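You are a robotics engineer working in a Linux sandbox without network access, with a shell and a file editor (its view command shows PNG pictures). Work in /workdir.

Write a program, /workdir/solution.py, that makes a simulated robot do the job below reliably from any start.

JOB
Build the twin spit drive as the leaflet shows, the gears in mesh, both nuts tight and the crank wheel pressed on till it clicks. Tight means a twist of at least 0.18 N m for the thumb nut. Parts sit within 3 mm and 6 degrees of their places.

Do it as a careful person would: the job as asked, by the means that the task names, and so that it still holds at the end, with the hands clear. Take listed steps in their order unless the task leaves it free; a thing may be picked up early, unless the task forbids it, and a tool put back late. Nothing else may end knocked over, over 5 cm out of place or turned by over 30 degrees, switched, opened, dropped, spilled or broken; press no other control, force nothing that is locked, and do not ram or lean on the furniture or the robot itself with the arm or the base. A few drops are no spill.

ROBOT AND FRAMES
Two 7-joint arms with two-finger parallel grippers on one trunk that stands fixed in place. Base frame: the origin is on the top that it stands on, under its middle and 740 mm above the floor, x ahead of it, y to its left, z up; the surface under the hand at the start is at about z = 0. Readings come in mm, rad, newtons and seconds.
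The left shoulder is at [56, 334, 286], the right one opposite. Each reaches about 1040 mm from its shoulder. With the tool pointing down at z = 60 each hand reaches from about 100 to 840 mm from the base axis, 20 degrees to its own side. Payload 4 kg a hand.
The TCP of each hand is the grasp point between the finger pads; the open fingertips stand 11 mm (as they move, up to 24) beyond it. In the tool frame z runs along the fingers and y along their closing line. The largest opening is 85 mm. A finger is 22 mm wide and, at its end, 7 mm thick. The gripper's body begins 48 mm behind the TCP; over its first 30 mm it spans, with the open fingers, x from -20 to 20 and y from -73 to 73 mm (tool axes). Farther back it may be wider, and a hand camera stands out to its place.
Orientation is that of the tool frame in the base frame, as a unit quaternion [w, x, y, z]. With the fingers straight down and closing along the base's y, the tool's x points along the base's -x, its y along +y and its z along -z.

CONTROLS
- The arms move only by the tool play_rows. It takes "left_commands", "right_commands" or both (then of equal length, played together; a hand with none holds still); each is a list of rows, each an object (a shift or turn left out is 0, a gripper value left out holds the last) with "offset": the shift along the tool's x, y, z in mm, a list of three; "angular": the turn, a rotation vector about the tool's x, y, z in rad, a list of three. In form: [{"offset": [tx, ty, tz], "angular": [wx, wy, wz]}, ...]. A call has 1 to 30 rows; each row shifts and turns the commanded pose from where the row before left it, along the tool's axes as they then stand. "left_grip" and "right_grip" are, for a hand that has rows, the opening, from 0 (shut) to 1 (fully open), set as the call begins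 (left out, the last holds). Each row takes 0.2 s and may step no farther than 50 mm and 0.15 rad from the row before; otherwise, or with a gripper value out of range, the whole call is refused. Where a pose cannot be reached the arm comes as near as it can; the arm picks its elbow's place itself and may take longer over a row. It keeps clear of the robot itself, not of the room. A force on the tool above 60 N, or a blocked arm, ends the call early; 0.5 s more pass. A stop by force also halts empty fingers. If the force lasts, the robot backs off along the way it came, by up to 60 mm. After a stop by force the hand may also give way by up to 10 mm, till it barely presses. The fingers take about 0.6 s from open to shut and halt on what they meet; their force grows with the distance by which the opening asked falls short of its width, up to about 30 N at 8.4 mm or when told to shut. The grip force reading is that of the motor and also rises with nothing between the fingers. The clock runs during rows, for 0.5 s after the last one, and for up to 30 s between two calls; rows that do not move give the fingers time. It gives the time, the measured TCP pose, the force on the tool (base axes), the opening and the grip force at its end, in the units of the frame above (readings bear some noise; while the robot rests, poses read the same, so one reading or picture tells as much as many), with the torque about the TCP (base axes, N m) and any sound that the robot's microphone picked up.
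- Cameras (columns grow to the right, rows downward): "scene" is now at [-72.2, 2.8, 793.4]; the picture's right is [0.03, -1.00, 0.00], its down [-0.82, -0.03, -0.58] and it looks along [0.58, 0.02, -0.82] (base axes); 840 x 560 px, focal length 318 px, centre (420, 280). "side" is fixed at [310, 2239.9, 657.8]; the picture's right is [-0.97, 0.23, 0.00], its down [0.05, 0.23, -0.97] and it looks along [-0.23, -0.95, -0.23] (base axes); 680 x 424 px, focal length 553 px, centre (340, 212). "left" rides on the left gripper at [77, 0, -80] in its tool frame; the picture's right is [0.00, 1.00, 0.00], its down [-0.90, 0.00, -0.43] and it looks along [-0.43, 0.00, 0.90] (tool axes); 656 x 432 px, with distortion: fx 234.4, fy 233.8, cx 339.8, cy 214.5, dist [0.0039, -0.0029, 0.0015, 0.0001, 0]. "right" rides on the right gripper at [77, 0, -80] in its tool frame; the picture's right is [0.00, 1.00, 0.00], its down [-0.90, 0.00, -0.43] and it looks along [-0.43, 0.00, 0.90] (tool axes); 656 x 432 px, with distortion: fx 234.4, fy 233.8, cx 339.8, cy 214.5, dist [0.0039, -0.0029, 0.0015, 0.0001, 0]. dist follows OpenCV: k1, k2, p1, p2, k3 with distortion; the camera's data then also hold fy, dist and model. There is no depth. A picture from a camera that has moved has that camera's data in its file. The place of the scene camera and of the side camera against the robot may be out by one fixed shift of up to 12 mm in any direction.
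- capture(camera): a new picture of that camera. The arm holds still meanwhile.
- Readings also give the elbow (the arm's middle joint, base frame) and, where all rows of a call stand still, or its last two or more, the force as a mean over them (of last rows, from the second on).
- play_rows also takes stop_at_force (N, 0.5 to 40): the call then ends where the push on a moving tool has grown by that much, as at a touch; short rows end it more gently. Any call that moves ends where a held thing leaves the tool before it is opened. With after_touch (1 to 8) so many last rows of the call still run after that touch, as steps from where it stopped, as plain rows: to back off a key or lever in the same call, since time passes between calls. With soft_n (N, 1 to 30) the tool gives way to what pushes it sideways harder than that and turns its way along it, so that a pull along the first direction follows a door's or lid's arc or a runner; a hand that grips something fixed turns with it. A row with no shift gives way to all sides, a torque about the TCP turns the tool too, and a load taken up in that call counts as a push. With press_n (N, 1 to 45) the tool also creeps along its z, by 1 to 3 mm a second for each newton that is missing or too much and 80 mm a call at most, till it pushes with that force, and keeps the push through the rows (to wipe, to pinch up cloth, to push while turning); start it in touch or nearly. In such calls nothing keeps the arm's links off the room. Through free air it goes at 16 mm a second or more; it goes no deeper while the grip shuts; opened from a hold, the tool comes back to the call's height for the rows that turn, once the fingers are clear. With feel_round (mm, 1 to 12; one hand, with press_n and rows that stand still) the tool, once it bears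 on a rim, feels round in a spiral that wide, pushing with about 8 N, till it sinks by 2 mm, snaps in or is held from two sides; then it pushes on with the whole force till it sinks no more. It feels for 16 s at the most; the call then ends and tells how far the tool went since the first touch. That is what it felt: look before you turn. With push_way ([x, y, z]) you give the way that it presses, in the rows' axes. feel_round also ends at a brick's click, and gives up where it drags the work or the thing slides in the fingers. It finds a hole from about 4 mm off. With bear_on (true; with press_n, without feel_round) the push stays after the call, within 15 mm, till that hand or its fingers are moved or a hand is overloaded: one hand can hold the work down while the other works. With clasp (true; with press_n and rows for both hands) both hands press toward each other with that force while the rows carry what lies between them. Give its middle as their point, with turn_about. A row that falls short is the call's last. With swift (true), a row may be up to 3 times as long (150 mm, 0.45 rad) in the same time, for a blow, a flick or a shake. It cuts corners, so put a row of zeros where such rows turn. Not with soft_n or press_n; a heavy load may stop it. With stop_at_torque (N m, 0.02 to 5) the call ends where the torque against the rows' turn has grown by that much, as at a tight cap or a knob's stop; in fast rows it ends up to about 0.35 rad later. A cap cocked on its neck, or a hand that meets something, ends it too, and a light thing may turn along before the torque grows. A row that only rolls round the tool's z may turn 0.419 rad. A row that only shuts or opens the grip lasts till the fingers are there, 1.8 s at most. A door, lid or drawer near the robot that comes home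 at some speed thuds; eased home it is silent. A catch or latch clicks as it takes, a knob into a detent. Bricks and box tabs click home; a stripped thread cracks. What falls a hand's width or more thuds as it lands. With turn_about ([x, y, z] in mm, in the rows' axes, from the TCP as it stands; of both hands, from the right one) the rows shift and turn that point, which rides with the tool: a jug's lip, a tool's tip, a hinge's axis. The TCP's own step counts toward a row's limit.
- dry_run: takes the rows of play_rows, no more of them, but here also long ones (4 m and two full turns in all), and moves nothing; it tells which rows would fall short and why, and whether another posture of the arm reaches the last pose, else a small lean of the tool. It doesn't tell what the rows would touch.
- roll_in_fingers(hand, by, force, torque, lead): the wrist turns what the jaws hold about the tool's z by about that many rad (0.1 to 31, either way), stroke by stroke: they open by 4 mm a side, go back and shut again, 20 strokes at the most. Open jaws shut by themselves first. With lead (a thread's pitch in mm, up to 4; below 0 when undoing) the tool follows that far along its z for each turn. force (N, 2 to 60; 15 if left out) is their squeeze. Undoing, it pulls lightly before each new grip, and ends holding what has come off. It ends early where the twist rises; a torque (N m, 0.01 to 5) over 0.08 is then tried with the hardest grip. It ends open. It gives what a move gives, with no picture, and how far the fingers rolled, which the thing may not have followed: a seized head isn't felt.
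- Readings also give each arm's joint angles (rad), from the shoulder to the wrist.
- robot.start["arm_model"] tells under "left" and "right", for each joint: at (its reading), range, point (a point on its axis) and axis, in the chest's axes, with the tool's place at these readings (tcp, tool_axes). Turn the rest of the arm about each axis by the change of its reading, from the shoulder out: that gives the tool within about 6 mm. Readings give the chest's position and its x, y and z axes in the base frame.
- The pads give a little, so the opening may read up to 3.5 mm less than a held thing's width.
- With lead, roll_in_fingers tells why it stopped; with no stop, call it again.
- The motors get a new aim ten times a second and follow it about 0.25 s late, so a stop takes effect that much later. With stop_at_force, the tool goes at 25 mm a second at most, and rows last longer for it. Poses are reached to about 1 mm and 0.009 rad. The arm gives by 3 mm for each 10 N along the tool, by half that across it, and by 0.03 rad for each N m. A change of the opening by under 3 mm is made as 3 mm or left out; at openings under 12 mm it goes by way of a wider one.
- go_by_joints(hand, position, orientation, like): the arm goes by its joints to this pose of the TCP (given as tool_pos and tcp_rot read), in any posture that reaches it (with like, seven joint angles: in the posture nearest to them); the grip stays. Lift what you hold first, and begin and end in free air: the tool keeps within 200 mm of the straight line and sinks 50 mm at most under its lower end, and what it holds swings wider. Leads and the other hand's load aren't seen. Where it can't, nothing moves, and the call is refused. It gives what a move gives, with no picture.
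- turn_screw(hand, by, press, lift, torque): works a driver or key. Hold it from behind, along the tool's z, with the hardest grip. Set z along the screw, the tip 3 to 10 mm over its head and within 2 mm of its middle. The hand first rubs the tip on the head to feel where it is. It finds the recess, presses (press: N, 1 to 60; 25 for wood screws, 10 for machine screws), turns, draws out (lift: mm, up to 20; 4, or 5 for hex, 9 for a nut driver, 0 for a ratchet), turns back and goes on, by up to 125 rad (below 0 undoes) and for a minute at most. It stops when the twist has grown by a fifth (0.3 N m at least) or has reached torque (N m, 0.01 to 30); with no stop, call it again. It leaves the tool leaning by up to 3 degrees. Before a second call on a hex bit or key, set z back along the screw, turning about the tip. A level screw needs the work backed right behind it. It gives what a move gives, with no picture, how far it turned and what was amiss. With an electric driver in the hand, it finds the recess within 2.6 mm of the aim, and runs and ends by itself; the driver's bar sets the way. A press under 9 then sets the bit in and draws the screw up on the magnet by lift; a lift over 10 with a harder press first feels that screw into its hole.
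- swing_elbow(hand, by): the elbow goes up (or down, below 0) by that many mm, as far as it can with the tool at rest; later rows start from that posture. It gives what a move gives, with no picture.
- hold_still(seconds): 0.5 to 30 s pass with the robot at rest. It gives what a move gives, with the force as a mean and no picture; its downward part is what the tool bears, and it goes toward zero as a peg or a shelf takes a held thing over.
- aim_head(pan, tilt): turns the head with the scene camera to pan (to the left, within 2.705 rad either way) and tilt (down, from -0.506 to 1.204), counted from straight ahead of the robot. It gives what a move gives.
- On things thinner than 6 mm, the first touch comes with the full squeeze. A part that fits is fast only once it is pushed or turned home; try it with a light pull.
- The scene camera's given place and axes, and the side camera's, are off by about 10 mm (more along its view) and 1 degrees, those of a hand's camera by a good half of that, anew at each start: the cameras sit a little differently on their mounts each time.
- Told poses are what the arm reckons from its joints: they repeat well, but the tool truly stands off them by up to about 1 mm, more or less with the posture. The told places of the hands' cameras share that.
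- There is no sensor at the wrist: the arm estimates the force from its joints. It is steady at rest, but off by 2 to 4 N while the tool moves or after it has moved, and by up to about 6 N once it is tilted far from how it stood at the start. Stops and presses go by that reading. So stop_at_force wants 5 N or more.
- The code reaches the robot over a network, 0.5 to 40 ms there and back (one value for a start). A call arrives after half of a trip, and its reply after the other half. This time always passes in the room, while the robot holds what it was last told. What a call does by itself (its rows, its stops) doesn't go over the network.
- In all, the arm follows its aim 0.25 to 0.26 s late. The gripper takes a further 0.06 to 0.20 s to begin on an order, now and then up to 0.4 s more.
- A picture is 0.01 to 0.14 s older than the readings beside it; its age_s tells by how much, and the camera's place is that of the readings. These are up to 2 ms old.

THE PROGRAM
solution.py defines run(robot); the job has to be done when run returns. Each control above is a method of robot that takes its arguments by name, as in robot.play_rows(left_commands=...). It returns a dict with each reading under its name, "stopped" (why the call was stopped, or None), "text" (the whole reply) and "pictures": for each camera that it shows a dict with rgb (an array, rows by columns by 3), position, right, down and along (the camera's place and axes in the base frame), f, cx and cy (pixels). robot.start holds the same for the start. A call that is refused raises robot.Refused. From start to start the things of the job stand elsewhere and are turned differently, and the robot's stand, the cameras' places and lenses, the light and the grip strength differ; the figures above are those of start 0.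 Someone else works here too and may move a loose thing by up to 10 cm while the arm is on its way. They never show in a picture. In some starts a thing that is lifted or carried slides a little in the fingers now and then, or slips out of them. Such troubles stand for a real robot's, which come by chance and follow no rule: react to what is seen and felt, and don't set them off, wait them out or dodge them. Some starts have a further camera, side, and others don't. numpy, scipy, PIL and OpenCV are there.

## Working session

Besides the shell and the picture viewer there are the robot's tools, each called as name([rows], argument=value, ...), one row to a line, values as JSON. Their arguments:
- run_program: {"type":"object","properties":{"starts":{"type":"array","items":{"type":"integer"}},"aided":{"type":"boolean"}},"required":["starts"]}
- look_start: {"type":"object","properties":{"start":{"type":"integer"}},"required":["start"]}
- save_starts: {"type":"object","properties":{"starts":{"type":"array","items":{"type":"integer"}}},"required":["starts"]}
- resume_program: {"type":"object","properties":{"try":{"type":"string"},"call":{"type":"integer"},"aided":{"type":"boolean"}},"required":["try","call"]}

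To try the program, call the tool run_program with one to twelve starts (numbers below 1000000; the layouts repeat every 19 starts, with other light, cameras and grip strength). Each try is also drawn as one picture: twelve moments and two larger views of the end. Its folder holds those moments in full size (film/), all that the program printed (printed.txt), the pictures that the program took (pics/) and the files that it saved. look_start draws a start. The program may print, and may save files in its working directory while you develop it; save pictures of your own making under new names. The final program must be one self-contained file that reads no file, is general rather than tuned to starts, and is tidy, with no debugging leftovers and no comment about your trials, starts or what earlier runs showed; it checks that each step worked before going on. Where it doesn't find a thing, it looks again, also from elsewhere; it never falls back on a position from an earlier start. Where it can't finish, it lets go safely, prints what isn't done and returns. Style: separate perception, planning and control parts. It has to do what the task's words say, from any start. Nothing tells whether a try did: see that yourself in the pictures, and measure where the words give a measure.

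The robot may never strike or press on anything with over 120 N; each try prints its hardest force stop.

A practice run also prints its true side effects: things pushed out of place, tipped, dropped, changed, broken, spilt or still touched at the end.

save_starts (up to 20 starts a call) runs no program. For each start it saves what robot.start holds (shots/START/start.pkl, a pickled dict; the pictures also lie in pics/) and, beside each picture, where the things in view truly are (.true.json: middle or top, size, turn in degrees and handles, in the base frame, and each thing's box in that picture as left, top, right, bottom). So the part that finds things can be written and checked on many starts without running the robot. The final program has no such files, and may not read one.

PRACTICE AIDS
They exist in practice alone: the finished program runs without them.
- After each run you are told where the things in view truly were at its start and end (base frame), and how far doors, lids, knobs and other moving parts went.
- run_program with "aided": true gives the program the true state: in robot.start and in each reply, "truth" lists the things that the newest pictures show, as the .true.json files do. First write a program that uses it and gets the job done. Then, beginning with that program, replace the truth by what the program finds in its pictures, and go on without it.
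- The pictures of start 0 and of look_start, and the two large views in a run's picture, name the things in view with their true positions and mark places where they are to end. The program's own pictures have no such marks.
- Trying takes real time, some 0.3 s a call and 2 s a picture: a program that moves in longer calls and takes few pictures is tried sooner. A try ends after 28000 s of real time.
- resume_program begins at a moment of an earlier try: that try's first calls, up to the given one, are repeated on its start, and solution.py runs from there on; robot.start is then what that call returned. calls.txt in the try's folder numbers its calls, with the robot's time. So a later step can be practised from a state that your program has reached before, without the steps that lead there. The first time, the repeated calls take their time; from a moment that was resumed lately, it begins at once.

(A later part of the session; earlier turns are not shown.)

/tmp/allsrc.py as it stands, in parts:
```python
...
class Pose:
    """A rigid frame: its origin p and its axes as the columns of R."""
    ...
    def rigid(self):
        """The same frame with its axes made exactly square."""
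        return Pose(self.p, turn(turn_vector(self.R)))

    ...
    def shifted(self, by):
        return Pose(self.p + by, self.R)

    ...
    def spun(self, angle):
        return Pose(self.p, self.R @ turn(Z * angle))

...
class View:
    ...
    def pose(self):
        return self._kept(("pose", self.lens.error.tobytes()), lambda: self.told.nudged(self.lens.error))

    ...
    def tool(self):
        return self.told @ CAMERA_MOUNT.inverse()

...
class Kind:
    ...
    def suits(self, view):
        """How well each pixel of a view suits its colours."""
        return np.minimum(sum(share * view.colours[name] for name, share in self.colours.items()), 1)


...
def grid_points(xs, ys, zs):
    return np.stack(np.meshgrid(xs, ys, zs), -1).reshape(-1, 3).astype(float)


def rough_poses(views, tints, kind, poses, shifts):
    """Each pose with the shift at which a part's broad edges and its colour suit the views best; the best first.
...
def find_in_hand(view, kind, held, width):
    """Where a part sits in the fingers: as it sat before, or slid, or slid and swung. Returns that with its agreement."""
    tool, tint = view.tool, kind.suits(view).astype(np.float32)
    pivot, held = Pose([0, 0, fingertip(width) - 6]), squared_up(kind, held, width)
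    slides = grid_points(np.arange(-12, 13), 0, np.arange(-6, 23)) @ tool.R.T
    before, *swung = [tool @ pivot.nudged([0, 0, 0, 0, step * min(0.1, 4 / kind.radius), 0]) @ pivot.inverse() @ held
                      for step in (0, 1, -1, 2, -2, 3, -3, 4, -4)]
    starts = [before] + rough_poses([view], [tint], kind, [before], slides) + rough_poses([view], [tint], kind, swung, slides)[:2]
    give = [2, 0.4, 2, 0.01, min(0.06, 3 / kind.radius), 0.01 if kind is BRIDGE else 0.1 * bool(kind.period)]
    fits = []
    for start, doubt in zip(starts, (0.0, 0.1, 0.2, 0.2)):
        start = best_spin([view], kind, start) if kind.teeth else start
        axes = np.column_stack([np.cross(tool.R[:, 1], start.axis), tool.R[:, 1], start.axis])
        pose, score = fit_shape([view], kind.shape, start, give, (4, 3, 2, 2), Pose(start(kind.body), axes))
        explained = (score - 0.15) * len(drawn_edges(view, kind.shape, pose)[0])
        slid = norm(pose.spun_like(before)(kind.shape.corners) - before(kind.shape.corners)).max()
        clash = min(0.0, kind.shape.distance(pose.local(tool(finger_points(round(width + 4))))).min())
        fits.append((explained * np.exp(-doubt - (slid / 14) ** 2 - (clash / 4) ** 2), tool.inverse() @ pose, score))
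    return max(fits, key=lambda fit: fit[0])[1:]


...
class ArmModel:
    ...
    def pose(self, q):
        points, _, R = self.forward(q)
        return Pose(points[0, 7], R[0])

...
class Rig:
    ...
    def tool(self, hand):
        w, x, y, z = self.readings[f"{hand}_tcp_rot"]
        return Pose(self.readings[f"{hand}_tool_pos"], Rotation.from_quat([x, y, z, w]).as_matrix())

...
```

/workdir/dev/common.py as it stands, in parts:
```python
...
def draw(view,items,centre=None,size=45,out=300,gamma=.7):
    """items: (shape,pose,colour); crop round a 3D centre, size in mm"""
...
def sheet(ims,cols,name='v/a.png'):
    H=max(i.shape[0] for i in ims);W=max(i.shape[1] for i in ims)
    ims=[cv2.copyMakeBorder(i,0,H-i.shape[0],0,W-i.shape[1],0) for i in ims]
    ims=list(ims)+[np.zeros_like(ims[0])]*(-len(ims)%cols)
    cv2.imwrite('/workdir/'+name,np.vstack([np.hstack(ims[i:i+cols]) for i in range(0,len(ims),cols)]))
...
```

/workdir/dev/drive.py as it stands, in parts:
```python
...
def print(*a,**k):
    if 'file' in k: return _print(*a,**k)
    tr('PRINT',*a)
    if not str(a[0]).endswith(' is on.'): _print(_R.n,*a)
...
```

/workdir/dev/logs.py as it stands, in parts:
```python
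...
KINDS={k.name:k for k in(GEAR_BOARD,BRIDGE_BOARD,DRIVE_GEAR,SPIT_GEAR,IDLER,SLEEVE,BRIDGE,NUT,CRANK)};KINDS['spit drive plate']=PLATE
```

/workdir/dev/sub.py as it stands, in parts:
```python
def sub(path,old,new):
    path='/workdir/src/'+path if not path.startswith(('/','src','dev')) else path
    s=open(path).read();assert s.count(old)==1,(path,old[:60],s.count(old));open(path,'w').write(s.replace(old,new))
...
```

```bash
cd /workdir; cat src/50_rig.py src/51_arms.py src/52_fitter.py
```

```text
# ======================================================================================
# Control: the robot's motions
# ======================================================================================

class Mishap(Exception):
    """Something went otherwise than planned; the step may be tried again."""


class Refusal(Mishap):
    """The robot can't go where it was meant to; it stands safely where it is."""


class Rig:
    """The robot's controls, with its latest readings."""

    def __init__(self, robot):
        self.robot, self.readings, self.sounds = robot, dict(robot.start), ""
        chest = Pose(robot.start["chest position"], np.transpose(robot.start["chest axes"])).rigid()
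        self.models = {hand: ArmModel(robot.start["arm_model"][hand], chest) for hand in HANDS}
        self.lenses = {camera: Lens() for camera in robot.start["pictures"]}
        self.first_views = {camera: self._view(camera, picture) for camera, picture in robot.start["pictures"].items()}

    def call(self, control, **arguments):
        try:
            reply = getattr(self.robot, control)(**arguments)
        except self.robot.Refused as refusal:
            raise Refusal(f"{control} was refused: {refusal}") from refusal
        self.readings.update(reply)
        self.sounds += str(reply.get("heard") or "")
        return reply

    def tool(self, hand):
        w, x, y, z = self.readings[f"{hand}_tcp_rot"]
        return Pose(self.readings[f"{hand}_tool_pos"], Rotation.from_quat([x, y, z, w]).as_matrix())

    def joints(self, hand):
        return np.array(self.readings[f"{hand}_joint angles"])

    def opening(self, hand):
        return self.readings[f"{hand}_grip_width"]

    def twist(self, hand):
        """The torque against a turn of the tool about its z."""
        return -float(self.tool(hand).axis @ self.readings[f"{hand}_moment"])

    def _view(self, camera, picture):
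        return View(picture, self.lenses[camera], self.opening(camera) if camera in HANDS else None)

    def look(self, camera):
        return self._view(camera, self.call("capture", camera=camera)["pictures"][camera])

    def swing(self, hand, joints, tool=None):
        """Goes to a posture by the joints; tool is the exact pose wanted there."""
        tool = tool or self.models[hand].pose(joints)
        x, y, z, w = Rotation.from_matrix(tool.R).as_quat().tolist()
        reply = self.call("go_by_joints", hand=hand, position=tool.p.tolist(), orientation=[w, x, y, z], like=joints.tolist())
        if reply["stopped"]:
            raise Mishap(f"the {hand} arm was stopped on its way: {reply['stopped']}")

    def glide(self, hand, *stops, step=25.0, opening=None, **options):
        """Moves the tool in straight lines through the stops. Returns the last reply."""
        path = [self.tool(hand)]
        for stop in stops:
            distance, angle = path[-1].gap(stop)
            count = int(max(distance / step, angle / 0.12)) + 1
            path += [path[-1].towards(stop, (k + 1) / count) for k in range(count)]
        steps = [a.inverse() @ b for a, b in itertools.pairwise(path)]
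        rows = [{"offset": s.p.tolist(), "angular": turn_vector(s.R).tolist()} for s in steps]
        rows += [{}] * (not options or not rows)
        if opening is not None:
            options[f"{hand}_grip"] = float(np.clip(opening / FULL_OPENING, 0, 1))
        for first in range(0, len(rows), 30):
            reply = self.call("play_rows", **{f"{hand}_commands": rows[first:first + 30]}, **options)
            if reply["stopped"]:
                break
        return reply

    def grip(self, hand, opening):
        self.glide(hand, opening=opening)

    def spin(self, hand, angle):
        """Turns the tool about its z, and lets it come to rest."""
        count = int(abs(angle) / 0.2) + 1
        self.call("play_rows", **{f"{hand}_commands": [{"angular": [0, 0, float(angle) / count]}] * count + [{}]})


@dataclass
class Load:
    """A part in the fingers: its width there, its pose in the tool's frame, and the pose in which it lay before."""
    hand: str
    kind: Kind
    width: float
    held: Pose
    origin: Pose


class Arms:
    """Moves one arm at a time along planned routes, and keeps track of what it holds."""

    def __init__(self, rig, table):
        self.rig, self.table, self.planner = rig, table, Planner(rig.models, table, rig.joints)
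        self.load, self.latest = None, None

    def carried(self, hand):
        """Points of the fingers and of their load, in the tool's frame."""
        points = finger_points(round(self.rig.opening(hand)))[::9]
        if self.load and self.load.hand == hand:
            points = np.concatenate([points, self.load.held(self.load.kind.shape.corners[::5])])
        return points

    @property
    def held_part(self):
        return Thing(self.load.kind, self.rig.tool(self.load.hand) @ self.load.held)

    def check_load(self):
        """Raises a mishap if the fingers have lost their load."""
        if self.load and self.rig.opening(self.load.hand) < self.load.width - 5:
            self.drop("has slipped out of the fingers")

    def drop(self, why):
        kind, self.table.last_known[self.load.kind] = self.load.kind, self.held_part.centre
        self.load = None
        raise Mishap(f"the {kind.name} {why}")

    def reach(self, approach, opening=None):
        """Brings a hand to the start of an approach, after the other has made way."""
        self.latest = approach
        self.park(other(approach.hand))
        self.rise(approach.hand)
        if opening is not None and abs(self.rig.opening(approach.hand) - opening) > 2:
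            self.rig.grip(approach.hand, opening)
        self.travel(approach.hand, approach.joints, approach.hover)

    def shun_latest(self):
        """Makes the planner prefer other ways to the one that was taken last."""
        self.planner.shunned += filter(None, [self.latest])
        self.latest = None

    def park(self, hand):
        rest = self.planner.rest(hand)
        if np.abs(self.rig.joints(hand) - rest).max() > 0.25:
            self.rise(hand)
            self.travel(hand, rest)

    def rise(self, hand):
        """Lifts the hand, in the plane of its pads, till the fingers and their load are above all the work."""
        tool = self.rig.tool(hand)
        missing = CARRY_HEIGHT - tool(self.carried(hand))[:, 2].min()
        if missing > 8:
            way = way_out(tool.R)
            self.glide(hand, tool.shifted(way * min(missing, 20)), tool.shifted(way * missing / way[2]), step=15)

    def travel(self, hand, joints, tool=None):
        for seed in range(5):
            route = self.planner.route(hand, joints, self.carried(hand), seed)
            if route and self._follow(hand, route, tool):
                return
        raise Refusal(f"the {hand} arm finds no way")

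    def _follow(self, hand, route, tool):
        """Goes along a route. Returns whether the robot took every leg of it."""
        for posture in route:
            try:
                self.rig.swing(hand, posture, tool if posture is route[-1] else None)
            except Refusal:
                return False
            finally:
                self.check_load()
        return True

    def glide(self, hand, *stops, **options):
        reply = self.rig.glide(hand, *stops, **options)
        self.check_load()
        return reply

    def lower(self, hand, *stops, beyond=0.0, step=4.0):
        """Moves through the stops, and some way down beyond the last, till the tool meets something.
        Returns how far above the last stop it then is."""
        self.glide(hand, *stops[:-1], stops[-1].raised(-beyond), step=step, stop_at_force=8)
        return self.rig.tool(hand).p[2] - stops[-1].p[2]

    def press(self, hand, force, *stops):
        """Pushes straight down with a force, while the tool goes through the stops or else stands still."""
        tool = self.rig.tool(hand)
        return self.glide(hand, *(stops or [tool] * 6), press_n=force, push_way=(-Z @ tool.R).tolist())


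class Scout:
    """Takes the pictures that the table is read from."""

    def __init__(self, rig, table, arms):
        self.rig, self.table, self.arms = rig, table, arms
        self.cameras = {hand: rig.first_views[hand] for hand in HANDS}

    def view_of(self, points, distances, earlier=(), hands=HANDS):
        """A hand's view of some points from another side than the earlier ones, or None."""
        cameras = {hand: self.cameras[hand] for hand in hands}
        approach = self.arms.planner.look(cameras, points, distances, [view.pose.p for view in earlier])
        if approach is None:
            return None
        try:
            self.arms.reach(approach, FULL_OPENING)
        except Mishap as mishap:
            print(f"A view is left out: {mishap}.")
            self.arms.shun_latest()
            return None
        return self.rig.look(approach.hand)

    def views_of(self, points, distances, count, earlier=(), hands=HANDS):
        views = list(earlier)
        for _ in range(count):
            views += filter(None, [self.view_of(points, distances, views, hands)])
        return views

    def get_bearings(self):
        """Finds the plate, the boards and the leaflet, and calibrates the hands' cameras on the bare plate."""
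        views = list(self.rig.first_views.values())
        for view in self._wider_views():
            views += filter(None, [view])
            if self.table.spot(views):
                break
        else:
            raise Mishap("the plate, the two boards and the leaflet were not all found")
        for hand in HANDS:
            self._calibrate(hand)

    def _wider_views(self):
        """Nothing at first; then views past the plate, where the leaflet may stand, and at last of all the table."""
        yield None
        spots = [[x, y, 0] for x in (500, 250) for y in (0, 350, -350)]
        if self.table.plate and len(self.table.boards) == 2:
            aside = 230 * np.cross(Z, unit(self.table.boards[0].pose.p - self.table.boards[1].pose.p))
            spots = [self.table.plate.pose.p + aside, self.table.plate.pose.p - aside] + spots
        for number, spot in enumerate(np.array(spots, float)):
            yield self.view_of(box_corners(spot - [200, 200, 0], spot + 200), (450, 550))
            if number == 1:
                for hand in HANDS:
                    self.arms.park(hand)
                yield self.rig.look("scene")

    def _calibrate(self, hand):
        views = []
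        for count in (2, 1, 1, 1):
            views = self.views_of(self.table.plate.pose(PLATE_OUTLINE.corners[::4]), (190, 230, 280), count, views, [hand])
            pose, score = calibrate(views[::-1][:3], self.table.plate.pose) if views else (None, 0.0)
            if score > 0.5:
                self.table.plate.pose = pose
                return
        raise Mishap(f"the {hand} hand's camera does not make out the plate")

    def survey_boards(self):
        """Finds the parts on and about the boards."""
        for board in sorted(self.table.boards, key=lambda board: board.pose.p[1]):
            points = board.pose(box_points((-165, -125, 15), (165, 125, 15), 40))
            views = self.views_of(points, (250, 290, 340), 3)
            if views:
                read = read_board(views, board.pose)
                board.kind, board.pose = read.kind, read.pose
            for kind in BOARD_PARTS[board.kind]:
                self.table.last_known[kind] = board.pose.p
                self.table.find(views, kind, board.pose(box_corners((-175, -135, 0), (175, 135, 10))))

    def seek(self, kind):
        """Looks for a part that is not where it was: round its last known place, then farther and farther off."""
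        centre = self.table.last_known.get(kind, self.table.plate.pose.p) * [1, 1, 0]
        spots = [centre] + [centre + far * heading(angle) for far, step in ((210, 4), (420, 2)) for angle in SPINS[::step]]
        half = 150 + 100 * (kind is BRIDGE)
        for spot in spots:
            points, views = spot + box_points((-half, -half, 15), (half, half, 15), 50), []
            for count in (2, 1)[:2 if spot is centre else 1] if spot[0] > 0 and norm(spot) < 1000 else ():
                views = self.views_of(points, (260, 300, 360), count, views)
                self.table.review(views, points)
                self.table.find(views, kind, points, tumbled=True)
                if self.table.loose(kind):
                    return
        raise Mishap(f"no {kind.name} was found")


class Fitter:
    """Takes parts and sets them on their seats, and checks each of these."""

    def __init__(self, rig, table, arms, scout):
        self.rig, self.table, self.arms, self.scout, self.planner = rig, table, arms, scout, arms.planner

    def resting_on(self, seat, plate=None):
        """Where a part comes to rest on its seat, and the turn after which it fits again."""
        pose, period = home_pose(self.table, seat, plate or self.table.plate.pose)
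        return pose.raised(seat.rest), period

    def take(self, part, approach):
        """Grips a part and lifts it, looking twice on the way down whether it still lies as planned."""
        hand, kind, planned = approach.hand, part.kind, part.pose
        self.arms.reach(approach, approach.opening)
        grip = self._regard(part, planned, approach)
        rise = way_out(grip.R) / way_out(grip.R)[2]
        clear = part.corners[:, 2].max() + 10 - grip(self.arms.carried(hand))[:, 2].min()
        self.arms.lower(hand, grip.shifted(rise * clear), step=12)
        grip = self._regard(part, planned, approach)
        self.table.forget(part)
        if self.arms.lower(hand, grip.shifted(rise * (clear - 6)), grip) > 2.5:
            raise Mishap(f"the fingers met something on their way down to the {kind.name}")
        self.rig.grip(hand, 0)
        opening, width = self.rig.opening(hand), approach.grip.width
        if abs(opening - width + 1) > 3:
            self.rig.grip(hand, max(approach.opening, opening + 6))
            raise Mishap(f"the fingers closed to {opening:.0f} mm, which is not the {kind.name}'s width")
        held = self.rig.tool(hand).inverse() @ part.pose
        if kind.reversible and held.axis @ approach.grip.tool.inverse().axis < 0:
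            held = held @ kind.flip
        self.arms.load = Load(hand, kind, width, squared_up(kind, held, width), part.pose)
        self.arms.rise(hand)
        self._see_load()

    def _regard(self, part, planned, approach):
        """The planned grip, moved along with the part as a new picture shows it."""
        if self.table.follow(self.rig.look(approach.hand), part) < STILL_THERE:
            self.table.forget(part)
            raise Mishap(f"the {part.kind.name} is no longer where it was")
        pose = part.pose if part.kind is BRIDGE else part.pose.spun_like(planned)
        if pose.gap(planned)[0] > 7 or pose.gap(planned)[1] > 0.2:
            raise Mishap(f"the {part.kind.name} lies otherwise than it seemed")
        if pose.gap(planned)[1] < 0.02 and part.kind is not BRIDGE:
            pose = Pose(pose.p, planned.R)
        return pose @ planned.inverse() @ approach.tool

    def _see_load(self):
        load = self.arms.load
        view = self.rig.look(load.hand)
        load.held, _ = find_in_hand(view, load.kind, load.held, load.width)
        return view

    def shove(self, part, approach, push):
        """Pushes a part along with the shut fingers. Where it comes to lie has to be looked for."""
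        self.arms.reach(approach, 0)
        self.table.forget(part)
        if self.arms.lower(approach.hand, approach.tool.raised(45), approach.tool) < 2.5:
            self.arms.glide(approach.hand, approach.tool.shifted(push), step=4, stop_at_force=8)
            self.arms.glide(approach.hand, self.rig.tool(approach.hand).shifted(-5 * unit(push)))
        self.arms.rise(approach.hand)

    def put_down(self, poses):
        """Sets the load down in one of several poses and lets go. Returns whether there was a way to."""
        load = self.arms.load
        unspun = load.held.spun(azimuth(load.held.R[1]) - np.pi / 2)
        approach = self.planner.place(load, unspun, poses)
        if approach is None:
            return False
        pose = approach.tool @ unspun
        self.arms.reach(approach)
        self._see_load()
        goal = pose.spun_like(self.arms.held_part.pose) @ load.held.inverse()
        self.arms.lower(load.hand, goal.at_height(approach.hover.p[2]), goal.raised(12), step=10)
        self.arms.lower(load.hand, goal, beyond=4, step=3)
        part = self.let_go(approach.opening).righted()
        self.table.parts.append(part)
        if self.table.follow(self.rig.look(load.hand), part) < STILL_THERE:
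            self.table.forget(part)
        return True

    def leave_below(self):
        """Lowers the load onto whatever is under it, and lets go."""
        load = self.arms.load
        self.arms.lower(load.hand, self.rig.tool(load.hand).raised(-self.arms.held_part.corners[:, 2].min()), step=10)
        self.let_go(load.width + 10)

    def let_go(self, opening):
        """Opens the fingers and lifts the hand. Returns the part as it was left."""
        hand, part, self.arms.load = self.arms.load.hand, self.arms.held_part, None
        self.table.last_known[part.kind] = part.centre
        self.rig.grip(hand, opening)
        self.arms.rise(hand)
        return part

    def insert(self, seat):
        """Sets the load on its pin, stud or shaft, lets go and looks how it sits. Returns the part."""
        load = self.arms.load
        for attempt in range(4):
            approach = self.planner.place(load, load.held, all_turns(*self.resting_on(seat)))
            if approach is None:
                raise Mishap(f"the {load.kind.name} can't reach its place as it is held")
            try:
                self.arms.reach(approach)
            except Refusal:
                self.arms.shun_latest()
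                continue
            if self._thread_on(seat, approach):
                self.let_go(approach.opening)
                return self.inspect(load.hand, seat)
            self.arms.rise(load.hand)
            self.planner.shunned += [approach] * attempt
        raise Mishap(f"the {load.kind.name} does not go on")

    def _aim(self, seat):
        """The tool's pose that puts the load on its seat, from one picture of both."""
        view, part = self._see_load(), self.arms.held_part
        if seat.kind.teeth:
            self.table.follow_teeth(view, part)
        pose, period = self.resting_on(seat, self.table.follow_plate(view, [part]))
        return pose.spun_like(part.pose, period) @ self.arms.load.held.inverse()

    def _thread_on(self, seat, approach):
        """Lowers the load onto its seat, wiggling where it catches. Returns whether it went on."""
        hand, travel = approach.hand, seat.entry - seat.foot - seat.rest
        goal = self._aim(seat)
        if goal.gap(approach.tool)[1] > 0.3:
            return False
        if self.arms.lower(hand, goal.at_height(approach.hover.p[2] - 3), goal.raised(travel + 7), step=10) > 3:
            return False
        goal, self.rig.sounds = self._aim(seat), ""
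        gap = self.arms.lower(hand, goal.raised(travel + 3), goal, beyond=2.5, step=3)
        for reach in (1.0, 1.8, 2.5, 1.5):
            if gap < 2.0:
                break
            self.arms.press(hand, 6, *wiggle(seat.kind, self.rig.tool(hand), self.arms.load.held, reach))
            gap, before = self.rig.tool(hand).p[2] - goal.p[2], gap
            if gap < 3.0 and before - gap < 0.4:
                break
        if seat.kind is CRANK and gap < 3.0:
            self.press_till_snap(hand, (19, 24))
        return gap < max(3.0, 0.5 * travel)

    def press_till_snap(self, hand, forces):
        for force in forces:
            if not self.clicked:
                self.arms.press(hand, force)

    @property
    def clicked(self):
        """Whether the crank wheel has snapped onto the shaft."""
        return "snap" in self.rig.sounds or "click" in self.rig.sounds

    def inspect(self, hand, seat):
        """Notes the part that sits on a seat. If the hand's picture leaves a doubt, others are taken."""
        views, sightings = [self.rig.look(hand)], []
        while True:
            home, _ = home_pose(self.table, seat, self.table.follow_plate(views[-1]))
            part, score = self.table.on_post(views[-1], seat.kind, home, seat.entry - seat.foot + 4)
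            rise = part.pose.p[2] - home.p[2]
            part.fitted = rise < seat.rest + 2.5 and part.pose.tilt < 0.09
            if part.fitted:
                part.pose = Pose(home.p + Z * (seat.rest if rise > seat.rest - 3.5 else max(rise, 0)), turn(Z * part.pose.yaw))
            sightings.append((score * (1.5 if part.fitted else 1), part))
            if (part.fitted and score > LIKELY) or len(views) == 3:
                break
            self.table.parts.append(part)
            count, views = len(views), self.scout.views_of(part.corners[::4], (150, 180, 220), 1, views)
            self.table.parts.remove(part)
            if len(views) == count:
                break
        score, part = max(sightings, key=lambda sighting: sighting[0])
        if score < STILL_THERE:
            raise Mishap(f"the {seat.kind.name} is not on its place")
        self.table.parts.append(part)
        if not part.fitted:
            raise Mishap(f"the {seat.kind.name} has not gone down to its place")
        return part
```

```bash
cd /workdir; cat src/53_finisher.py src/60_job.py; cat dev/drive.py dev/drops.py dev/h2.py dev/h1.py
```

```text
THREAD_PITCH = 1.25
NUT_OPENING = 41.0
WRIST_STROKE = 1.3      # long enough for the pads to bear on the nut's knurls from every side
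TIGHT, AMPLE = 0.22, 0.36       # N m: the least reading of a nut's twist that will do, and that at which to stop


class Finisher:
    """Screws the nuts down and presses the crank wheel home."""

    def __init__(self, rig, table, arms, fitter):
        self.rig, self.table, self.arms, self.fitter = rig, table, arms, fitter

    def finish(self, seat, part):
        if seat.kind is NUT:
            self.tighten(seat, part)
        if seat.kind is CRANK and not self.fitter.clicked:
            self.press_home(seat, part)

    def _come_over(self, seat, part, level, width, opening, yaws):
        """Brings an empty hand straight over a part on its seat, for the fingertips to reach a level above its foot
        when they stand at that width. Returns the hand and the tool's pose for that."""
        tip = part.pose(Z * (level + fingertip(width)))
        approach = self.arms.planner.touch([Pose(tip, pointing_down(yaw)) for yaw in yaws], opening, part)
        if approach is None:
            raise Mishap(f"no hand can stand straight over the {part.kind.name}")
        self.arms.reach(approach, opening)
        post = self.table.follow_plate(self.rig.look(approach.hand))([*seat.spot, 0])
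        return approach.hand, Pose([*post[:2], tip[2]], approach.tool.R)

    def tighten(self, seat, nut):
        """Screws a nut down its stud and twists it tight. A nut that jams on its way is screwed off again."""
        hand, grip = self._come_over(seat, nut, 4.0, NUT.width, NUT_OPENING, SPINS)
        if self.arms.lower(hand, grip.raised(20), grip) < 2.5:
            way = nut.pose.p[2] - seat.foot
            gone = self._screw(hand, way + 1.5)
            if way - gone < 2.5 and any(self._twist_up(hand) >= TIGHT for _ in range(3)):
                nut.pose = nut.pose.at_height(seat.foot)
                return self.arms.rise(hand)
            if way - gone >= 2.5 and gone < 0.1:
                self._screw(hand, way - seat.rest - 1)
                self.rig.grip(hand, NUT_OPENING)
        self.arms.rise(hand)
        self.table.forget(nut)
        self.fitter.inspect(hand, seat)
        raise Mishap("the thumb nut is not tight yet")

    def _screw(self, hand, depth):
        """Rolls a nut down its thread by up to that depth, or up if it is negative. Returns how far it went."""
        whole, rolled, way = 2 * np.pi * abs(depth) / THREAD_PITCH, 0.0, float(np.sign(depth))
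        while whole - rolled > 0.5:
            reply = self.rig.call("roll_in_fingers", hand=hand, by=way * float(min(whole - rolled, 30)), force=20,
                                  torque=0.18 if way > 0 else 0.5, lead=way * THREAD_PITCH)
            rolled += abs(reply["fingers rolled"])
            if reply["stopped"] or abs(reply["fingers rolled"]) < 0.3:
                break
        return rolled * THREAD_PITCH / (2 * np.pi)

    def _twist_up(self, hand):
        """Turns a nut on with the hardest grip, in small steps. Returns the greatest twist that it bore."""
        self.rig.grip(hand, NUT_OPENING)
        self.rig.spin(hand, -max(WRIST_STROKE + 0.4 - self.rig.models[hand].room_to_spin(self.rig.joints(hand)), 0.2))
        idle = []
        for _ in range(3):
            self.rig.spin(hand, 0.07)
            idle.append(self.rig.twist(hand))
        self.rig.grip(hand, 0)
        greatest = 0.0
        for _ in np.arange(0, WRIST_STROKE, 0.05):
            if greatest < AMPLE:
                self.rig.spin(hand, 0.05)
                greatest = max(greatest, self.rig.twist(hand) - np.mean(idle))
        self.rig.grip(hand, NUT_OPENING)
        return greatest

    def press_home(self, seat, crank):
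        """Presses the crank wheel down with a fingertip to either side of the shaft, till it clicks."""
        yaws = crank.pose.yaw + np.add.outer((0, np.pi), (0, -0.25, 0.25)).ravel()
        hand, touch = self._come_over(seat, crank, CRANK.waists[0].high, 28, 28, yaws)
        if self.arms.lower(hand, touch.raised(25), touch, beyond=3) < 4:
            self.fitter.press_till_snap(hand, (25, 35, 45))
        self.arms.rise(hand)
        if not self.fitter.clicked:
            self.table.forget(crank)
            self.fitter.inspect(hand, seat)
            raise Mishap("the crank wheel has not clicked")


# ======================================================================================
# The job
# ======================================================================================

ATTEMPTS = 8


class Job:
    """Fills the seats in the leaflet's order, and tries a step again after a mishap."""

    def __init__(self, robot):
        self.rig, self.table = Rig(robot), Table()
        self.arms = Arms(self.rig, self.table)
        self.scout = Scout(self.rig, self.table, self.arms)
        self.fitter = Fitter(self.rig, self.table, self.arms, self.scout)
        self.finisher = Finisher(self.rig, self.table, self.arms, self.fitter)
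        self.to_do = list(SEATS)

    def prepare(self):
        self.scout.get_bearings()
        self.scout.survey_boards()

    def build(self):
        while self.to_do:
            self.fill(self.to_do[0])
            print(f"The {self.to_do.pop(0).kind.name} is on.")

    def fill(self, seat):
        self.arms.planner.shunned.clear()
        for _ in range(ATTEMPTS):
            try:
                return self.finisher.finish(seat, self.occupy(seat))
            except Mishap as mishap:
                print(f"Trying again: {mishap}.")
                self.arms.shun_latest()
                self.empty_hand()
        raise Mishap(f"the {seat.kind.name} could not be fitted")

    def occupy(self, seat):
        """The part that sits on a seat, after one has been set there if need be."""
        for part in self.table.on_spot(seat.kind, self.table.plate.pose([*seat.spot, 0])):
            if part.fitted:
                return part
        if self.arms.load is None:
            self.fetch(seat)
        return self.fitter.insert(seat)

    def fetch(self, seat):
        """Takes a part for a seat, after moving it if it can't go there as it lies. One that is stuck on the seat comes first."""
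        kind = seat.kind
        pose, period = self.fitter.resting_on(seat)
        goals = all_turns(pose, period * (kind is BRIDGE))
        for _ in range(4):
            if not self.table.loose(kind):
                self.scout.seek(kind)
            parts = self.table.on_spot(kind, pose.p) or self.table.loose(kind)
            plans = [(self.arms.planner.pick(part, goals), part) for part in parts]
            if any(approach for approach, _ in plans):
                approach, part = min((plan for plan in plans if plan[0]), key=lambda plan: plan[0].cost)
                return self.fitter.take(part, approach)
            if not any(self.restage(part, goals) for part in parts) and not any(map(self.shove, parts)):
                for part in parts:
                    self.table.forget(part)
                break
        raise Mishap(f"no grip was found that brings the {kind.name} to its place")

    def restage(self, part, goals):
        """Moves a part to a free place, turning it over as need be. Returns whether there was a way to."""
        approach, poses = self.arms.planner.restage(part, goals)
        if approach:
            self.fitter.take(part, approach)
            if not self.fitter.put_down(poses):
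                raise Mishap(f"the {part.kind.name} can't be set down as it is held")
        return approach is not None

    def shove(self, part):
        """Pushes a part out to where it has more room. Returns whether there was a way to."""
        approach, push = self.arms.planner.shove(part)
        if approach:
            self.fitter.shove(part, approach, push)
        return approach is not None

    def empty_hand(self):
        """Sets down what is still held: on a free place, or else where it was taken from."""
        load = self.arms.load
        if load is None:
            return
        try:
            places, heights = free_places(self.table, load.kind)[:6], self.table.heights()
            choices = [poses for place in places for poses in resting_poses(heights, load.kind, place)]
            any(map(self.fitter.put_down, choices + [all_turns(load.origin, np.pi * (load.kind is BRIDGE))]))
        except Mishap as mishap:
            print(f"While setting it down: {mishap}.")

    def withdraw(self):
        """Lets go of everything and takes both hands away from the work."""
        self.empty_hand()
        for hand in HANDS:
            try:
                if self.arms.load and self.arms.load.hand == hand:
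                    self.fitter.leave_below()
                self.arms.park(hand)
            except Mishap as mishap:
                print(f"The {hand} arm stays where it is: {mishap}.")


def run(robot):
    job = Job(robot)
    try:
        job.prepare()
        job.build()
    except Mishap as mishap:
        print(f"Giving up: {mishap}.")
    finally:
        job.withdraw()
        left = ", ".join(seat.kind.name for seat in job.to_do)
        print(f"Not done: {left}." if left else "The spit drive is built.")


# ---------------------------------------------------------------- development driver
import pickle,time,traceback
np.set_printoptions(precision=2,suppress=True,linewidth=150)
_T=open('trace.txt','w')
def tr(*a): print(_R.n,*a,file=_T,flush=True)
class Recorder:
    def __init__(s,robot):
        s._r=robot;s.start=robot.start;s.Refused=robot.Refused;s.f=open('log.pkl','wb');s.n=0;s.t0=time.time();s.clock=0
        s.note('start',robot.start)
    def note(s,*a): pickle.dump(a,s.f);s.f.flush()
    def __getattr__(s,name):
        def f(**k):
            try: r=getattr(s._r,name)(**k)
            except s.Refused as e:
                s.note('refused',name,k,str(e));tr('REFUSED',name,str(e)[:200]);print('REFUSED',s.n,name,str(e)[:100]);raise
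            s.n+=1;s.note('call',s.n,name,k,r);s.clock=r.get('clock',s.clock)
            odd=[l for l in r.get('text','').split('\n') if not l.startswith(('left_','right_','clock','chest','head p','truth','left j','right j','stopped'))and l.strip() and name!='capture']
            if name!='capture':
                h=k.get('hand') or ('left' if 'left_commands' in k else 'right')
                o={a:(b if not isinstance(b,(list,float)) else round(b,2) if isinstance(b,float) else len(b)) for a,b in k.items() if a not in('hand','position','orientation','like','push_way')}
                tr('  .',name[:4],h[0],str(o).replace("'",'').replace('left_','').replace('right_','').replace('commands','n') if o else '',r[h+'_tool_pos'],'F',r[h+'_force'],'w',r[h+'_grip_width'],'t',r['clock'],(r['stopped'] or '')[:90],odd or '')
            if any('lean' in l for l in odd): print('!!',s.n,odd)
            return r
        return f
_KINDS={k.name:k for k in(PLATE,GEAR_BOARD,BRIDGE_BOARD,DRIVE_GEAR,SPIT_GEAR,IDLER,SLEEVE,BRIDGE,NUT,CRANK)}
def _pp(p): return f'{p.p} t{np.degrees(p.tilt):.1f} y{np.degrees(p.yaw):.1f}'
def _th(t): return (t.kind.name,t.pose.p,t.pose.R,t.fitted)
def _state(job):
    T=job.table
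    return dict(n=_R.n,things=[_th(t) for t in T.things],leaflet=(T.leaflet.p,T.leaflet.R),done=len(SEATS)-len(job.to_do),
      lenses={c:(l.error,l.calibrated,[l.wood[None]]*5) for c,l in job.rig.lenses.items()},last={k.name:v for k,v in T.last_known.items()},rests=job.arms.planner.rests)
def _wrap(owner,name,after):
    get=(lambda:globals()[name]) if owner is None else (lambda:getattr(owner,name))
    f=get()
    def g(*a,**k):
        t=time.process_time();r=f(*a,**k);after(r,time.process_time()-t,*a,**k);return r
    if owner is None: globals()[name]=g
    else: setattr(owner,name,g)
def _ap(a): return 'None' if a is None else f'{a.hand} {a.tool.p} tilt{np.degrees(np.pi-a.tool.tilt):.0f} open{a.opening:.0f} c{a.cost:.1f}'
def _snap(tag,*a): _R.note('see',_R.n,tag,_state(_J),*a)
_wrap(None,'find_in_hand',lambda r,t,v,k,h,w:(tr('inhand',k.name,h.p,'->',r[0].p,f'pitch {np.degrees(np.arcsin(h.R[0,2])):.1f}->{np.degrees(np.arcsin(r[0].R[0,2])):.1f} roll {np.degrees(np.arcsin(r[0].R[1,2])):.1f} a{r[1]:.2f}'),_snap('inhand',k.name,(h.p,h.R),(r[0].p,r[0].R))))
_wrap(None,'calibrate',lambda r,t,v,p:tr('calibrate',_pp(r[0]),round(r[1],2),v[0].lens.error))
_wrap(Table,'follow',lambda r,t,s,v,p:(tr('follow',p.kind.name,_pp(p.pose),f'L{r:.2f}'),_snap('follow',_th(p))))
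_wrap(Table,'follow_plate',lambda r,t,s,v,h=():tr('plate',r.p-s.plate.pose.p,round(np.degrees(wrap(r.yaw-s.plate.pose.yaw)),2),'POOR'*(r is s.plate.pose)))
_wrap(Table,'on_post',lambda r,t,s,v,k,home,hi:(tr('on_post',k.name,r[0].pose.p-home.p,f't{np.degrees(r[0].pose.tilt):.1f} L{r[1]:.2f}'),_snap('on_post',_th(r[0]),(home.p,home.R))))
_wrap(Table,'find',lambda r,t,s,v,k,area,**m:(tr('find',k.name,len(v),[_pp(p.pose) for p in s.loose(k)],f'{t:.0f}s'),_snap('find',k.name,len(v),area)))
_wrap(Planner,'pick',lambda r,t,s,th,seats,*a:tr('plan pick',th.kind.name,_ap(r),'' if r is None else f'pitch{np.degrees(np.arccos(min(1,abs((r.tool.inverse()@th.pose).R[2,2])))):.0f}',f'{t:.0f}s'))
_wrap(Planner,'restage',lambda r,t,s,th,seats:tr('plan restage',th.kind.name,_pp(th.pose),_ap(r[0]),r[0] and f'w{r[0].grip.width} pitch{np.degrees(r[0].grip.pitch):.0f} to {_pp(r[1][0])}',f'{t:.0f}s'))
_wrap(Planner,'shove',lambda r,t,s,th:tr('plan shove',_ap(r[0]),r[1],f'{t:.0f}s'))
_wrap(Planner,'place',lambda r,t,*a:tr('plan place',_ap(r)))
_wrap(Planner,'touch',lambda r,t,*a:tr('plan touch',_ap(r)))
_wrap(Arms,'lower',lambda r,t,*a,**k:tr(f'gap {r:.1f}'))
_fill=Job.fill
def _f(job,seat):
    st=_state(job);_R.note('checkpoint',st);tr('=== step',st['done'],seat.kind.name,'t',_R.clock,'real',round(time.time()-_R.t0))
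    if st['done']==_STOP: raise Mishap('stop')
    return _fill(job,seat)
Job.fill=_f
_print=print
def print(*a,**k):
    if 'file' in k: return _print(*a,**k)
    tr('PRINT',*a)
    if not str(a[0]).endswith(' is on.'): _print(_R.n,*a)
_init=Job.__init__;_prep=Job.prepare
def _i(job,robot):
    global _J
    _J=job;_init(job,robot)
Job.__init__=_i
def _restore(job):
    T=job.table;st=_ST;th=[Thing(_KINDS[n],Pose(p,R),f) for n,p,R,f in st['things']]
    T.plate,T.boards,T.parts=th[0],th[1:3],th[3:];T.leaflet=Pose(*st['leaflet']);T.last_known={_KINDS[k]:v for k,v in st['last'].items()}
    job.to_do=SEATS[st['done']:];job.arms.planner.rests=st['rests']
    for c,(e,cal,w) in st['lenses'].items(): l=job.rig.lenses[c];l.error,l.calibrated,l.woods=e,cal,list(w)
_run=run
def run(robot):
    global _R,_ST
    _R=Recorder(robot)
    if _FROM:
        f=open(_FROM[0]+'/log.pkl','rb');first=pickle.load(f)[1]
        while True:
            r=pickle.load(f)
            if r[0]=='checkpoint' and r[1]['done']==_FROM[1]: break
        _ST=r[1];_R.n=_ST['n'];Job.prepare=_restore
        now=dict(robot.start);now.pop('pictures',None)
        f=open(_FROM[0]+'/log.pkl','rb');R={}
        while True:
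            r=pickle.load(f)
            if r[0]=='start': R.update(r[1]);first=dict(r[1])
            if r[0]=='call': R.update(r[4])
            if r[0]=='checkpoint' and r[1]['done']==_FROM[1]: break
        _R.start={**R,**now,'pictures':first['pictures']};_R.note('start',_R.start)
        _v=Rig.__init__
        def _ri(rig,robot):
            _v(rig,robot)
            for h in HANDS: rig.first_views[h].opening=85.
        Rig.__init__=_ri
    _run(_R)
    print('real',round(time.time()-_R.t0),'cpu',round(time.process_time()),'sim',_R.clock)


# ---------------------------------------------------------------- drop test (development only)
_DROPS=2
_rng=None;_left={}
_travel=Arms.travel;_insert=Fitter.insert;_armed=[False]
def _ins(s,seat):
    _armed[0]=_left.setdefault(seat,_DROPS if seat.kind.count==1 else _DROPS-1+(seat.spot[0]>0)*0)>0;_armed[1:]=[seat]
    try: return _insert(s,seat)
    finally: _armed[0]=False
Fitter.insert=_ins
def _tv(s,hand,joints,tool=None):
    global _rng
    if _armed[0] and s.load and s.load.hand==hand:
        _rng=_rng or np.random.default_rng(int(abs(s.table.plate.pose.p[0])*1000))
        _armed[0]=False;_left[_armed[1]]-=1
        route=s.planner.route(hand,joints,s.carried(hand),0)
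        if route:
            q=[s.rig.joints(hand)]+route;u=_rng.random()*len(route);i=int(u)
            try:
                for leg in route[:i]+[q[i]+(u-i)*(q[i+1]-q[i])]: s.rig.swing(hand,leg)
            except Refusal: pass
            s.check_load()
            t=s.rig.tool(hand);s.rig.glide(hand,Pose(t.p+Z*_rng.uniform(5,25),turn(heading(_rng.uniform(0,7))*_rng.uniform(0,.25))@t.R))
            print('DROP',s.load.kind.name,s.held_part.centre.round())
            s.rig.grip(hand,s.load.width+14);s.drop('was dropped for the test')
    return _travel(s,hand,joints,tool)
Arms.travel=_tv
Finisher.tighten=lambda s,seat,nut:None
_fill2=Job.fill
def _f2(job,seat):
    try: return _fill2(job,seat)
    except Mishap as m:
        print('FAILED',m)
        if job.arms.load: job.fitter.leave_below()
Job.fill=_f2
from logs import *
import allsrc
ims=[]
for a in sys.argv[1:]:
    d,m=a.split(':')
    for n,v,name,h0,h1,c,tilt in pickle.load(open(glob.glob('/tmp/sv/h_*'+d)[0],'rb')):
        if n!=int(m): continue
        k=KINDS[name];v.told=v.told.rigid();f=fit_shape;print(a,name,'from',h0[0],'run gave',h1[0])
        def g(views,shape,*x):
            r=f(views,shape,*x);h=v.tool.inverse()@r[0];print('   ',h.p,'pitch',round(np.degrees(np.arcsin(h.R[0,2]))),'a',round(r[1],2),'n',len(drawn_edges(v,shape,r[0])[0]),'err',r[0](Z*k.height/2)-c)
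            ims.append(draw(v,[(shape,r[0],(255,0,255))],r[0](k.body),k.radius*1.3+14,260));return r
        allsrc.fit_shape=g;find_in_hand(v,k,Pose(*h0).rigid(),min((w.width for w in k.waists),key=lambda w:abs(w-v.opening)));allsrc.fit_shape=f
sheet(ims,3)
from logs import *
# chained in-hand regression; '0' = keep the pose from the pick
rows=[];t0=time.time();keep='0' in sys.argv;sel=[a for a in sys.argv[1:] if a!='0']
for f in sorted(glob.glob('/tmp/sv/h_*')):
    prev=None
    for n,v,name,h0,h1,c,tilt in pickle.load(open(f,'rb')):
        k=KINDS[name];v.told=v.told.rigid();first=prev is None or norm(prev-h0[0])>1e-6;prev=h1[0]
        if sel and not name.startswith(tuple(sel)): continue
        if first: held=Pose(*h0).rigid()
        a=0
        if not keep: held,a=find_in_hand(v,k,held,min((w.width for w in k.waists),key=lambda w:abs(w-v.opening)))
        p=v.tool@held;C=p(k.shape.corners);mid=p(Z*k.height/2);e=mid-c
        if k is CRANK: e=e*0
        dt=np.degrees(p.tilt)-tilt
        if k.reversible: dt=min(dt,180-np.degrees(p.tilt)-tilt,key=abs)
        e=e@v.tool.R;rows.append((name,*e,dt))
        if abs(dt)>3.5 or norm(e)>3.2: print(f[10:],n,'*'*int(first),name[:6],'tool err',e.round(1),'tilt',round(np.degrees(p.tilt)),tilt,'a %.2f'%a,'pitch',round(np.degrees(np.arcsin(held.R[0,2]))))
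for name in sorted({r[0] for r in rows}):
    E=np.array([r[1:] for r in rows if r[0]==name]);print(name,len(E),'median',np.median(E,0).round(1),'sd',E.std(0).round(1))
print(round(time.time()-t0))
```

```bash
cd /workdir/dev; export OMP_NUM_THREADS=1 OPENBLAS_NUM_THREADS=1; ls /tmp/sv | head -50; python h2.py 48:54
```

```text
011_start0
011_start1
011_start3
011_start5
012_start21
012_start25
012_start26
012_start27
012_start28
012_start29
012_start30
012_start31
012_start32
012_start34
012_start36
012_start37
b0
b1
b21
b25
b26
b27
b28
b29
b3
b30
b31
b32
b34
b36
b37
b5
h_013_start21
h_013_start25
h_014_start4
h_014_start8
h_015_start16
h_015_start9
h_016_start39
h_016_start43
h_016_start50
h_016_start55
h_017_start38
h_017_start48
p0
p1
p21
p25
p26
p27
48:54 drive gear from [ 0.107 -0.    38.1  ] run gave [ 2.204  0.549 42.426]
    [-0.164  0.039 38.806] pitch 0 a 0.12 n 215 err [ 0.985  1.454 14.281]
    [11.347  0.324 33.462] pitch 1 a 0.17 n 243 err [ 7.747 -8.457 19.619]
    [ 1.998  0.466 42.683] pitch 16 a 0.2 n 271 err [ 5.805 -6.01   9.438]
    [ 2.073  0.532 44.538] pitch 24 a 0.26 n 274 err [ 8.006 -8.61   6.364]
```

View /workdir/v/a.png

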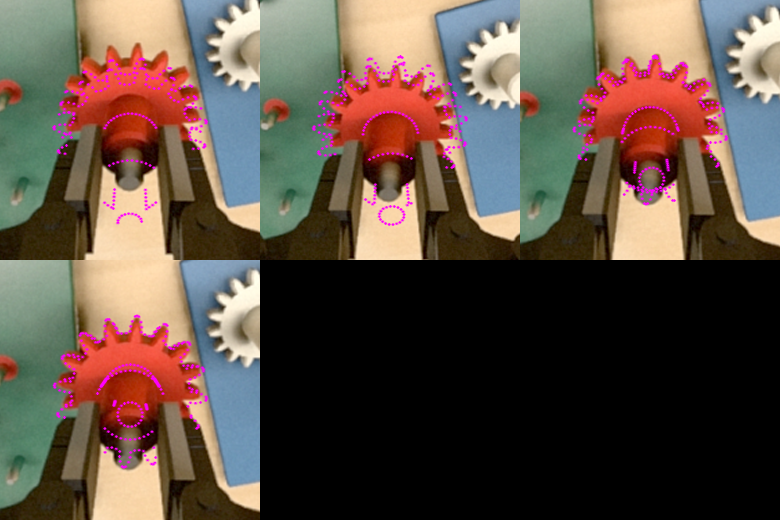

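```bash
cd /workdir/dev; export OMP_NUM_THREADS=1 OPENBLAS_NUM_THREADS=1; cat > h3.py <<'E'
from logs import *
d,m=sys.argv[1].split(':')
for n,v,name,h0,h1,c,tilt in pickle.load(open(glob.glob('/tmp/sv/h_*'+d)[0],'rb')):
    if n!=int(m): continue
    k=KINDS[name];v.told=v.told.rigid();tool=v.tool;tint=k.suits(v).astype(np.float32)
    before=tool@Pose(*h0).rigid();print('tilt',tilt,'true slide',(c-before(Z*k.height/2))@tool.R)
    ims=[]
    for sp in np.arange(4)*k.period/4:
        slides = grid_points(np.arange(-12, 13), 0, np.arange(-6, 23)) @ tool.R.T
        r=rough_poses([v],[tint],k,[before.spun(sp)],slides)[0];print(sp,(r.p-before.p)@tool.R)
        p=before.spun(sp).shifted(c-before(Z*k.height/2));ims.append(draw(v,[(k.shape,p,(255,0,255))],p(k.body),k.radius*1.3+14,260))
    sheet(ims,4)
E
python h3.py 48:54
```

```text
tilt 1 true slide [ 0.414  1.666 14.988]
0.0 [12.  0. -4.]
0.09817477042468103 [-1. -0. 21.]
0.19634954084936207 [-6.  0. 18.]
0.2945243112740431 [ 9.  0. -1.]
```

View /workdir/v/a.png

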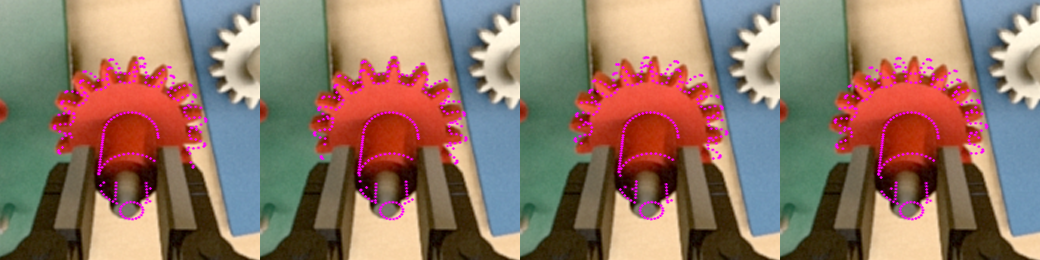

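```bash
cd /workdir/dev; export OMP_NUM_THREADS=1 OPENBLAS_NUM_THREADS=1; cat sub.py; python - <<'E'
from sub import *
sub('30_table','''    slides = grid_points(np.arange(-12, 13), 0, np.arange(-6, 23)) @ tool.R.T
''','''    slides = grid_points(np.arange(-12, 13), 0, np.arange(-3, 4)) @ tool.R.T
''')
sub('30_table','''    starts = [before] + rough_poses([view], [tint], kind, [before], slides) + rough_poses([view], [tint], kind, swung, slides)[:2]
''','''    spins = np.arange(3) * kind.period / 3 if kind.teeth else (0,)
    starts = [before]
    for poses, depths, count in (([before.spun(spin) for spin in spins], (-4, 2, 8, 14, 20), 2), (swung, (-4, 2, 8), 2)):
        deeper = [pose.shifted(depth * tool.axis) for pose in poses for depth in depths]
        starts += rough_poses([view], [tint], kind, deeper, slides)[:count]
''')
sub('30_table','(0.0, 0.1, 0.2, 0.2)','(0.0, 0.1, 0.1, 0.2, 0.2)')
E
python h2.py 48:54; python h1.py
```

```text
def sub(path,old,new):
    path='/workdir/src/'+path if not path.startswith(('/','src','dev')) else path
    s=open(path).read();assert s.count(old)==1,(path,old[:60],s.count(old));open(path,'w').write(s.replace(old,new))
def between(path,a,b,new):
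    path='/workdir/src/'+path if not path.startswith(('/','src','dev')) else path
    s=open(path).read();i=s.index(a);j=s.index(b,i) if b else len(s);open(path,'w').write(s[:i]+new+s[j:])
48:54 drive gear from [ 0.107 -0.    38.1  ] run gave [ 2.204  0.549 42.426]
    [-0.164  0.039 38.806] pitch 0 a 0.12 n 215 err [ 0.985  1.454 14.281]
    [11.347  0.324 33.462] pitch 1 a 0.17 n 243 err [ 7.747 -8.457 19.619]
    [ 1.998  0.466 42.683] pitch 16 a 0.2 n 271 err [ 5.805 -6.01   9.438]
    [ 2.073  0.532 44.538] pitch 24 a 0.26 n 274 err [ 8.006 -8.61   6.364]
013_start25 121 * idler  tool err [ 0.1  0.3 -0.1] tilt 21 26 a 0.41 pitch -19
016_start39 178 * bearin tool err [ 2.7 -0.2 -1.8] tilt 1 0 a 0.49 pitch -10
016_start39 180  bearin tool err [ 2.9 -0.9 -1.5] tilt 1 3 a 0.48 pitch -11
016_start50 93  idler  tool err [-0.8  1.   3.4] tilt 1 1 a 0.48 pitch -2
017_start38 301 * spacer tool err [ 1.4  1.  -1.6] tilt 94 90 a 0.88 pitch -49
017_start38 371 * spacer tool err [ 1.9  0.1 -0.8] tilt 86 90 a 0.72 pitch 41
017_start38 376  spacer tool err [ 1.3 -0.6  0.2] tilt 0 175 a 0.92 pitch 40
017_start48 54 * drive  tool err [ 8.3 -1.  -9.4] tilt 16 1 a 0.20 pitch 16
017_start48 199 * idler  tool err [-1.4 -1.1  3.1] tilt 21 22 a 0.51 pitch 1
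017_start48 595 * thumb  tool err [-0.1 -0.6  1.3] tilt 9 22 a 0.75 pitch 33
017_start48 597  thumb  tool err [-0.1 -0.7 -0.5] tilt 3 13 a 0.73 pitch 35
017_start48 623  thumb  tool err [ 2.8  0.9 -1.4] tilt 89 88 a 0.55 pitch -58
bearing bridge 40 median [ 0.4 -0.2  0.4  0.2] sd [0.7 0.7 0.6 0.8]
crank wheel 23 median [0.  0.  0.  0.1] sd [0. 0. 0. 1.]
drive gear 28 median [ 0.3 -0.2  0.5  0.3] sd [1.7 0.5 1.9 2.8]
idler gear 58 median [ 0.   0.1  1.5 -0.3] sd [0.9 0.5 0.9 1. ]
spacer sleeve 82 median [0.4 0.  0.2 0.2] sd [0.7 0.6 0.9 1.1]
spit gear 52 median [ 0.5 -0.2  0.8  0.2] sd [0.8 0.6 0.6 0.4]
thumb nut 62 median [ 0.3 -0.2  0.4 -0.4] sd [0.8 0.7 0.8 2.2]
86Traceback (most recent call last):
  File "<stdin>", line 2, in <module>
  File "/workdir/dev/sub.py", line 3, in sub
    s=open(path).read();assert s.count(old)==1,(path,old[:60],s.count(old));open(path,'w').write(s.replace(old,new))
      ~~~~^^^^^^
FileNotFoundError: [Errno 2] No such file or directory: '/workdir/src/30_table'
```

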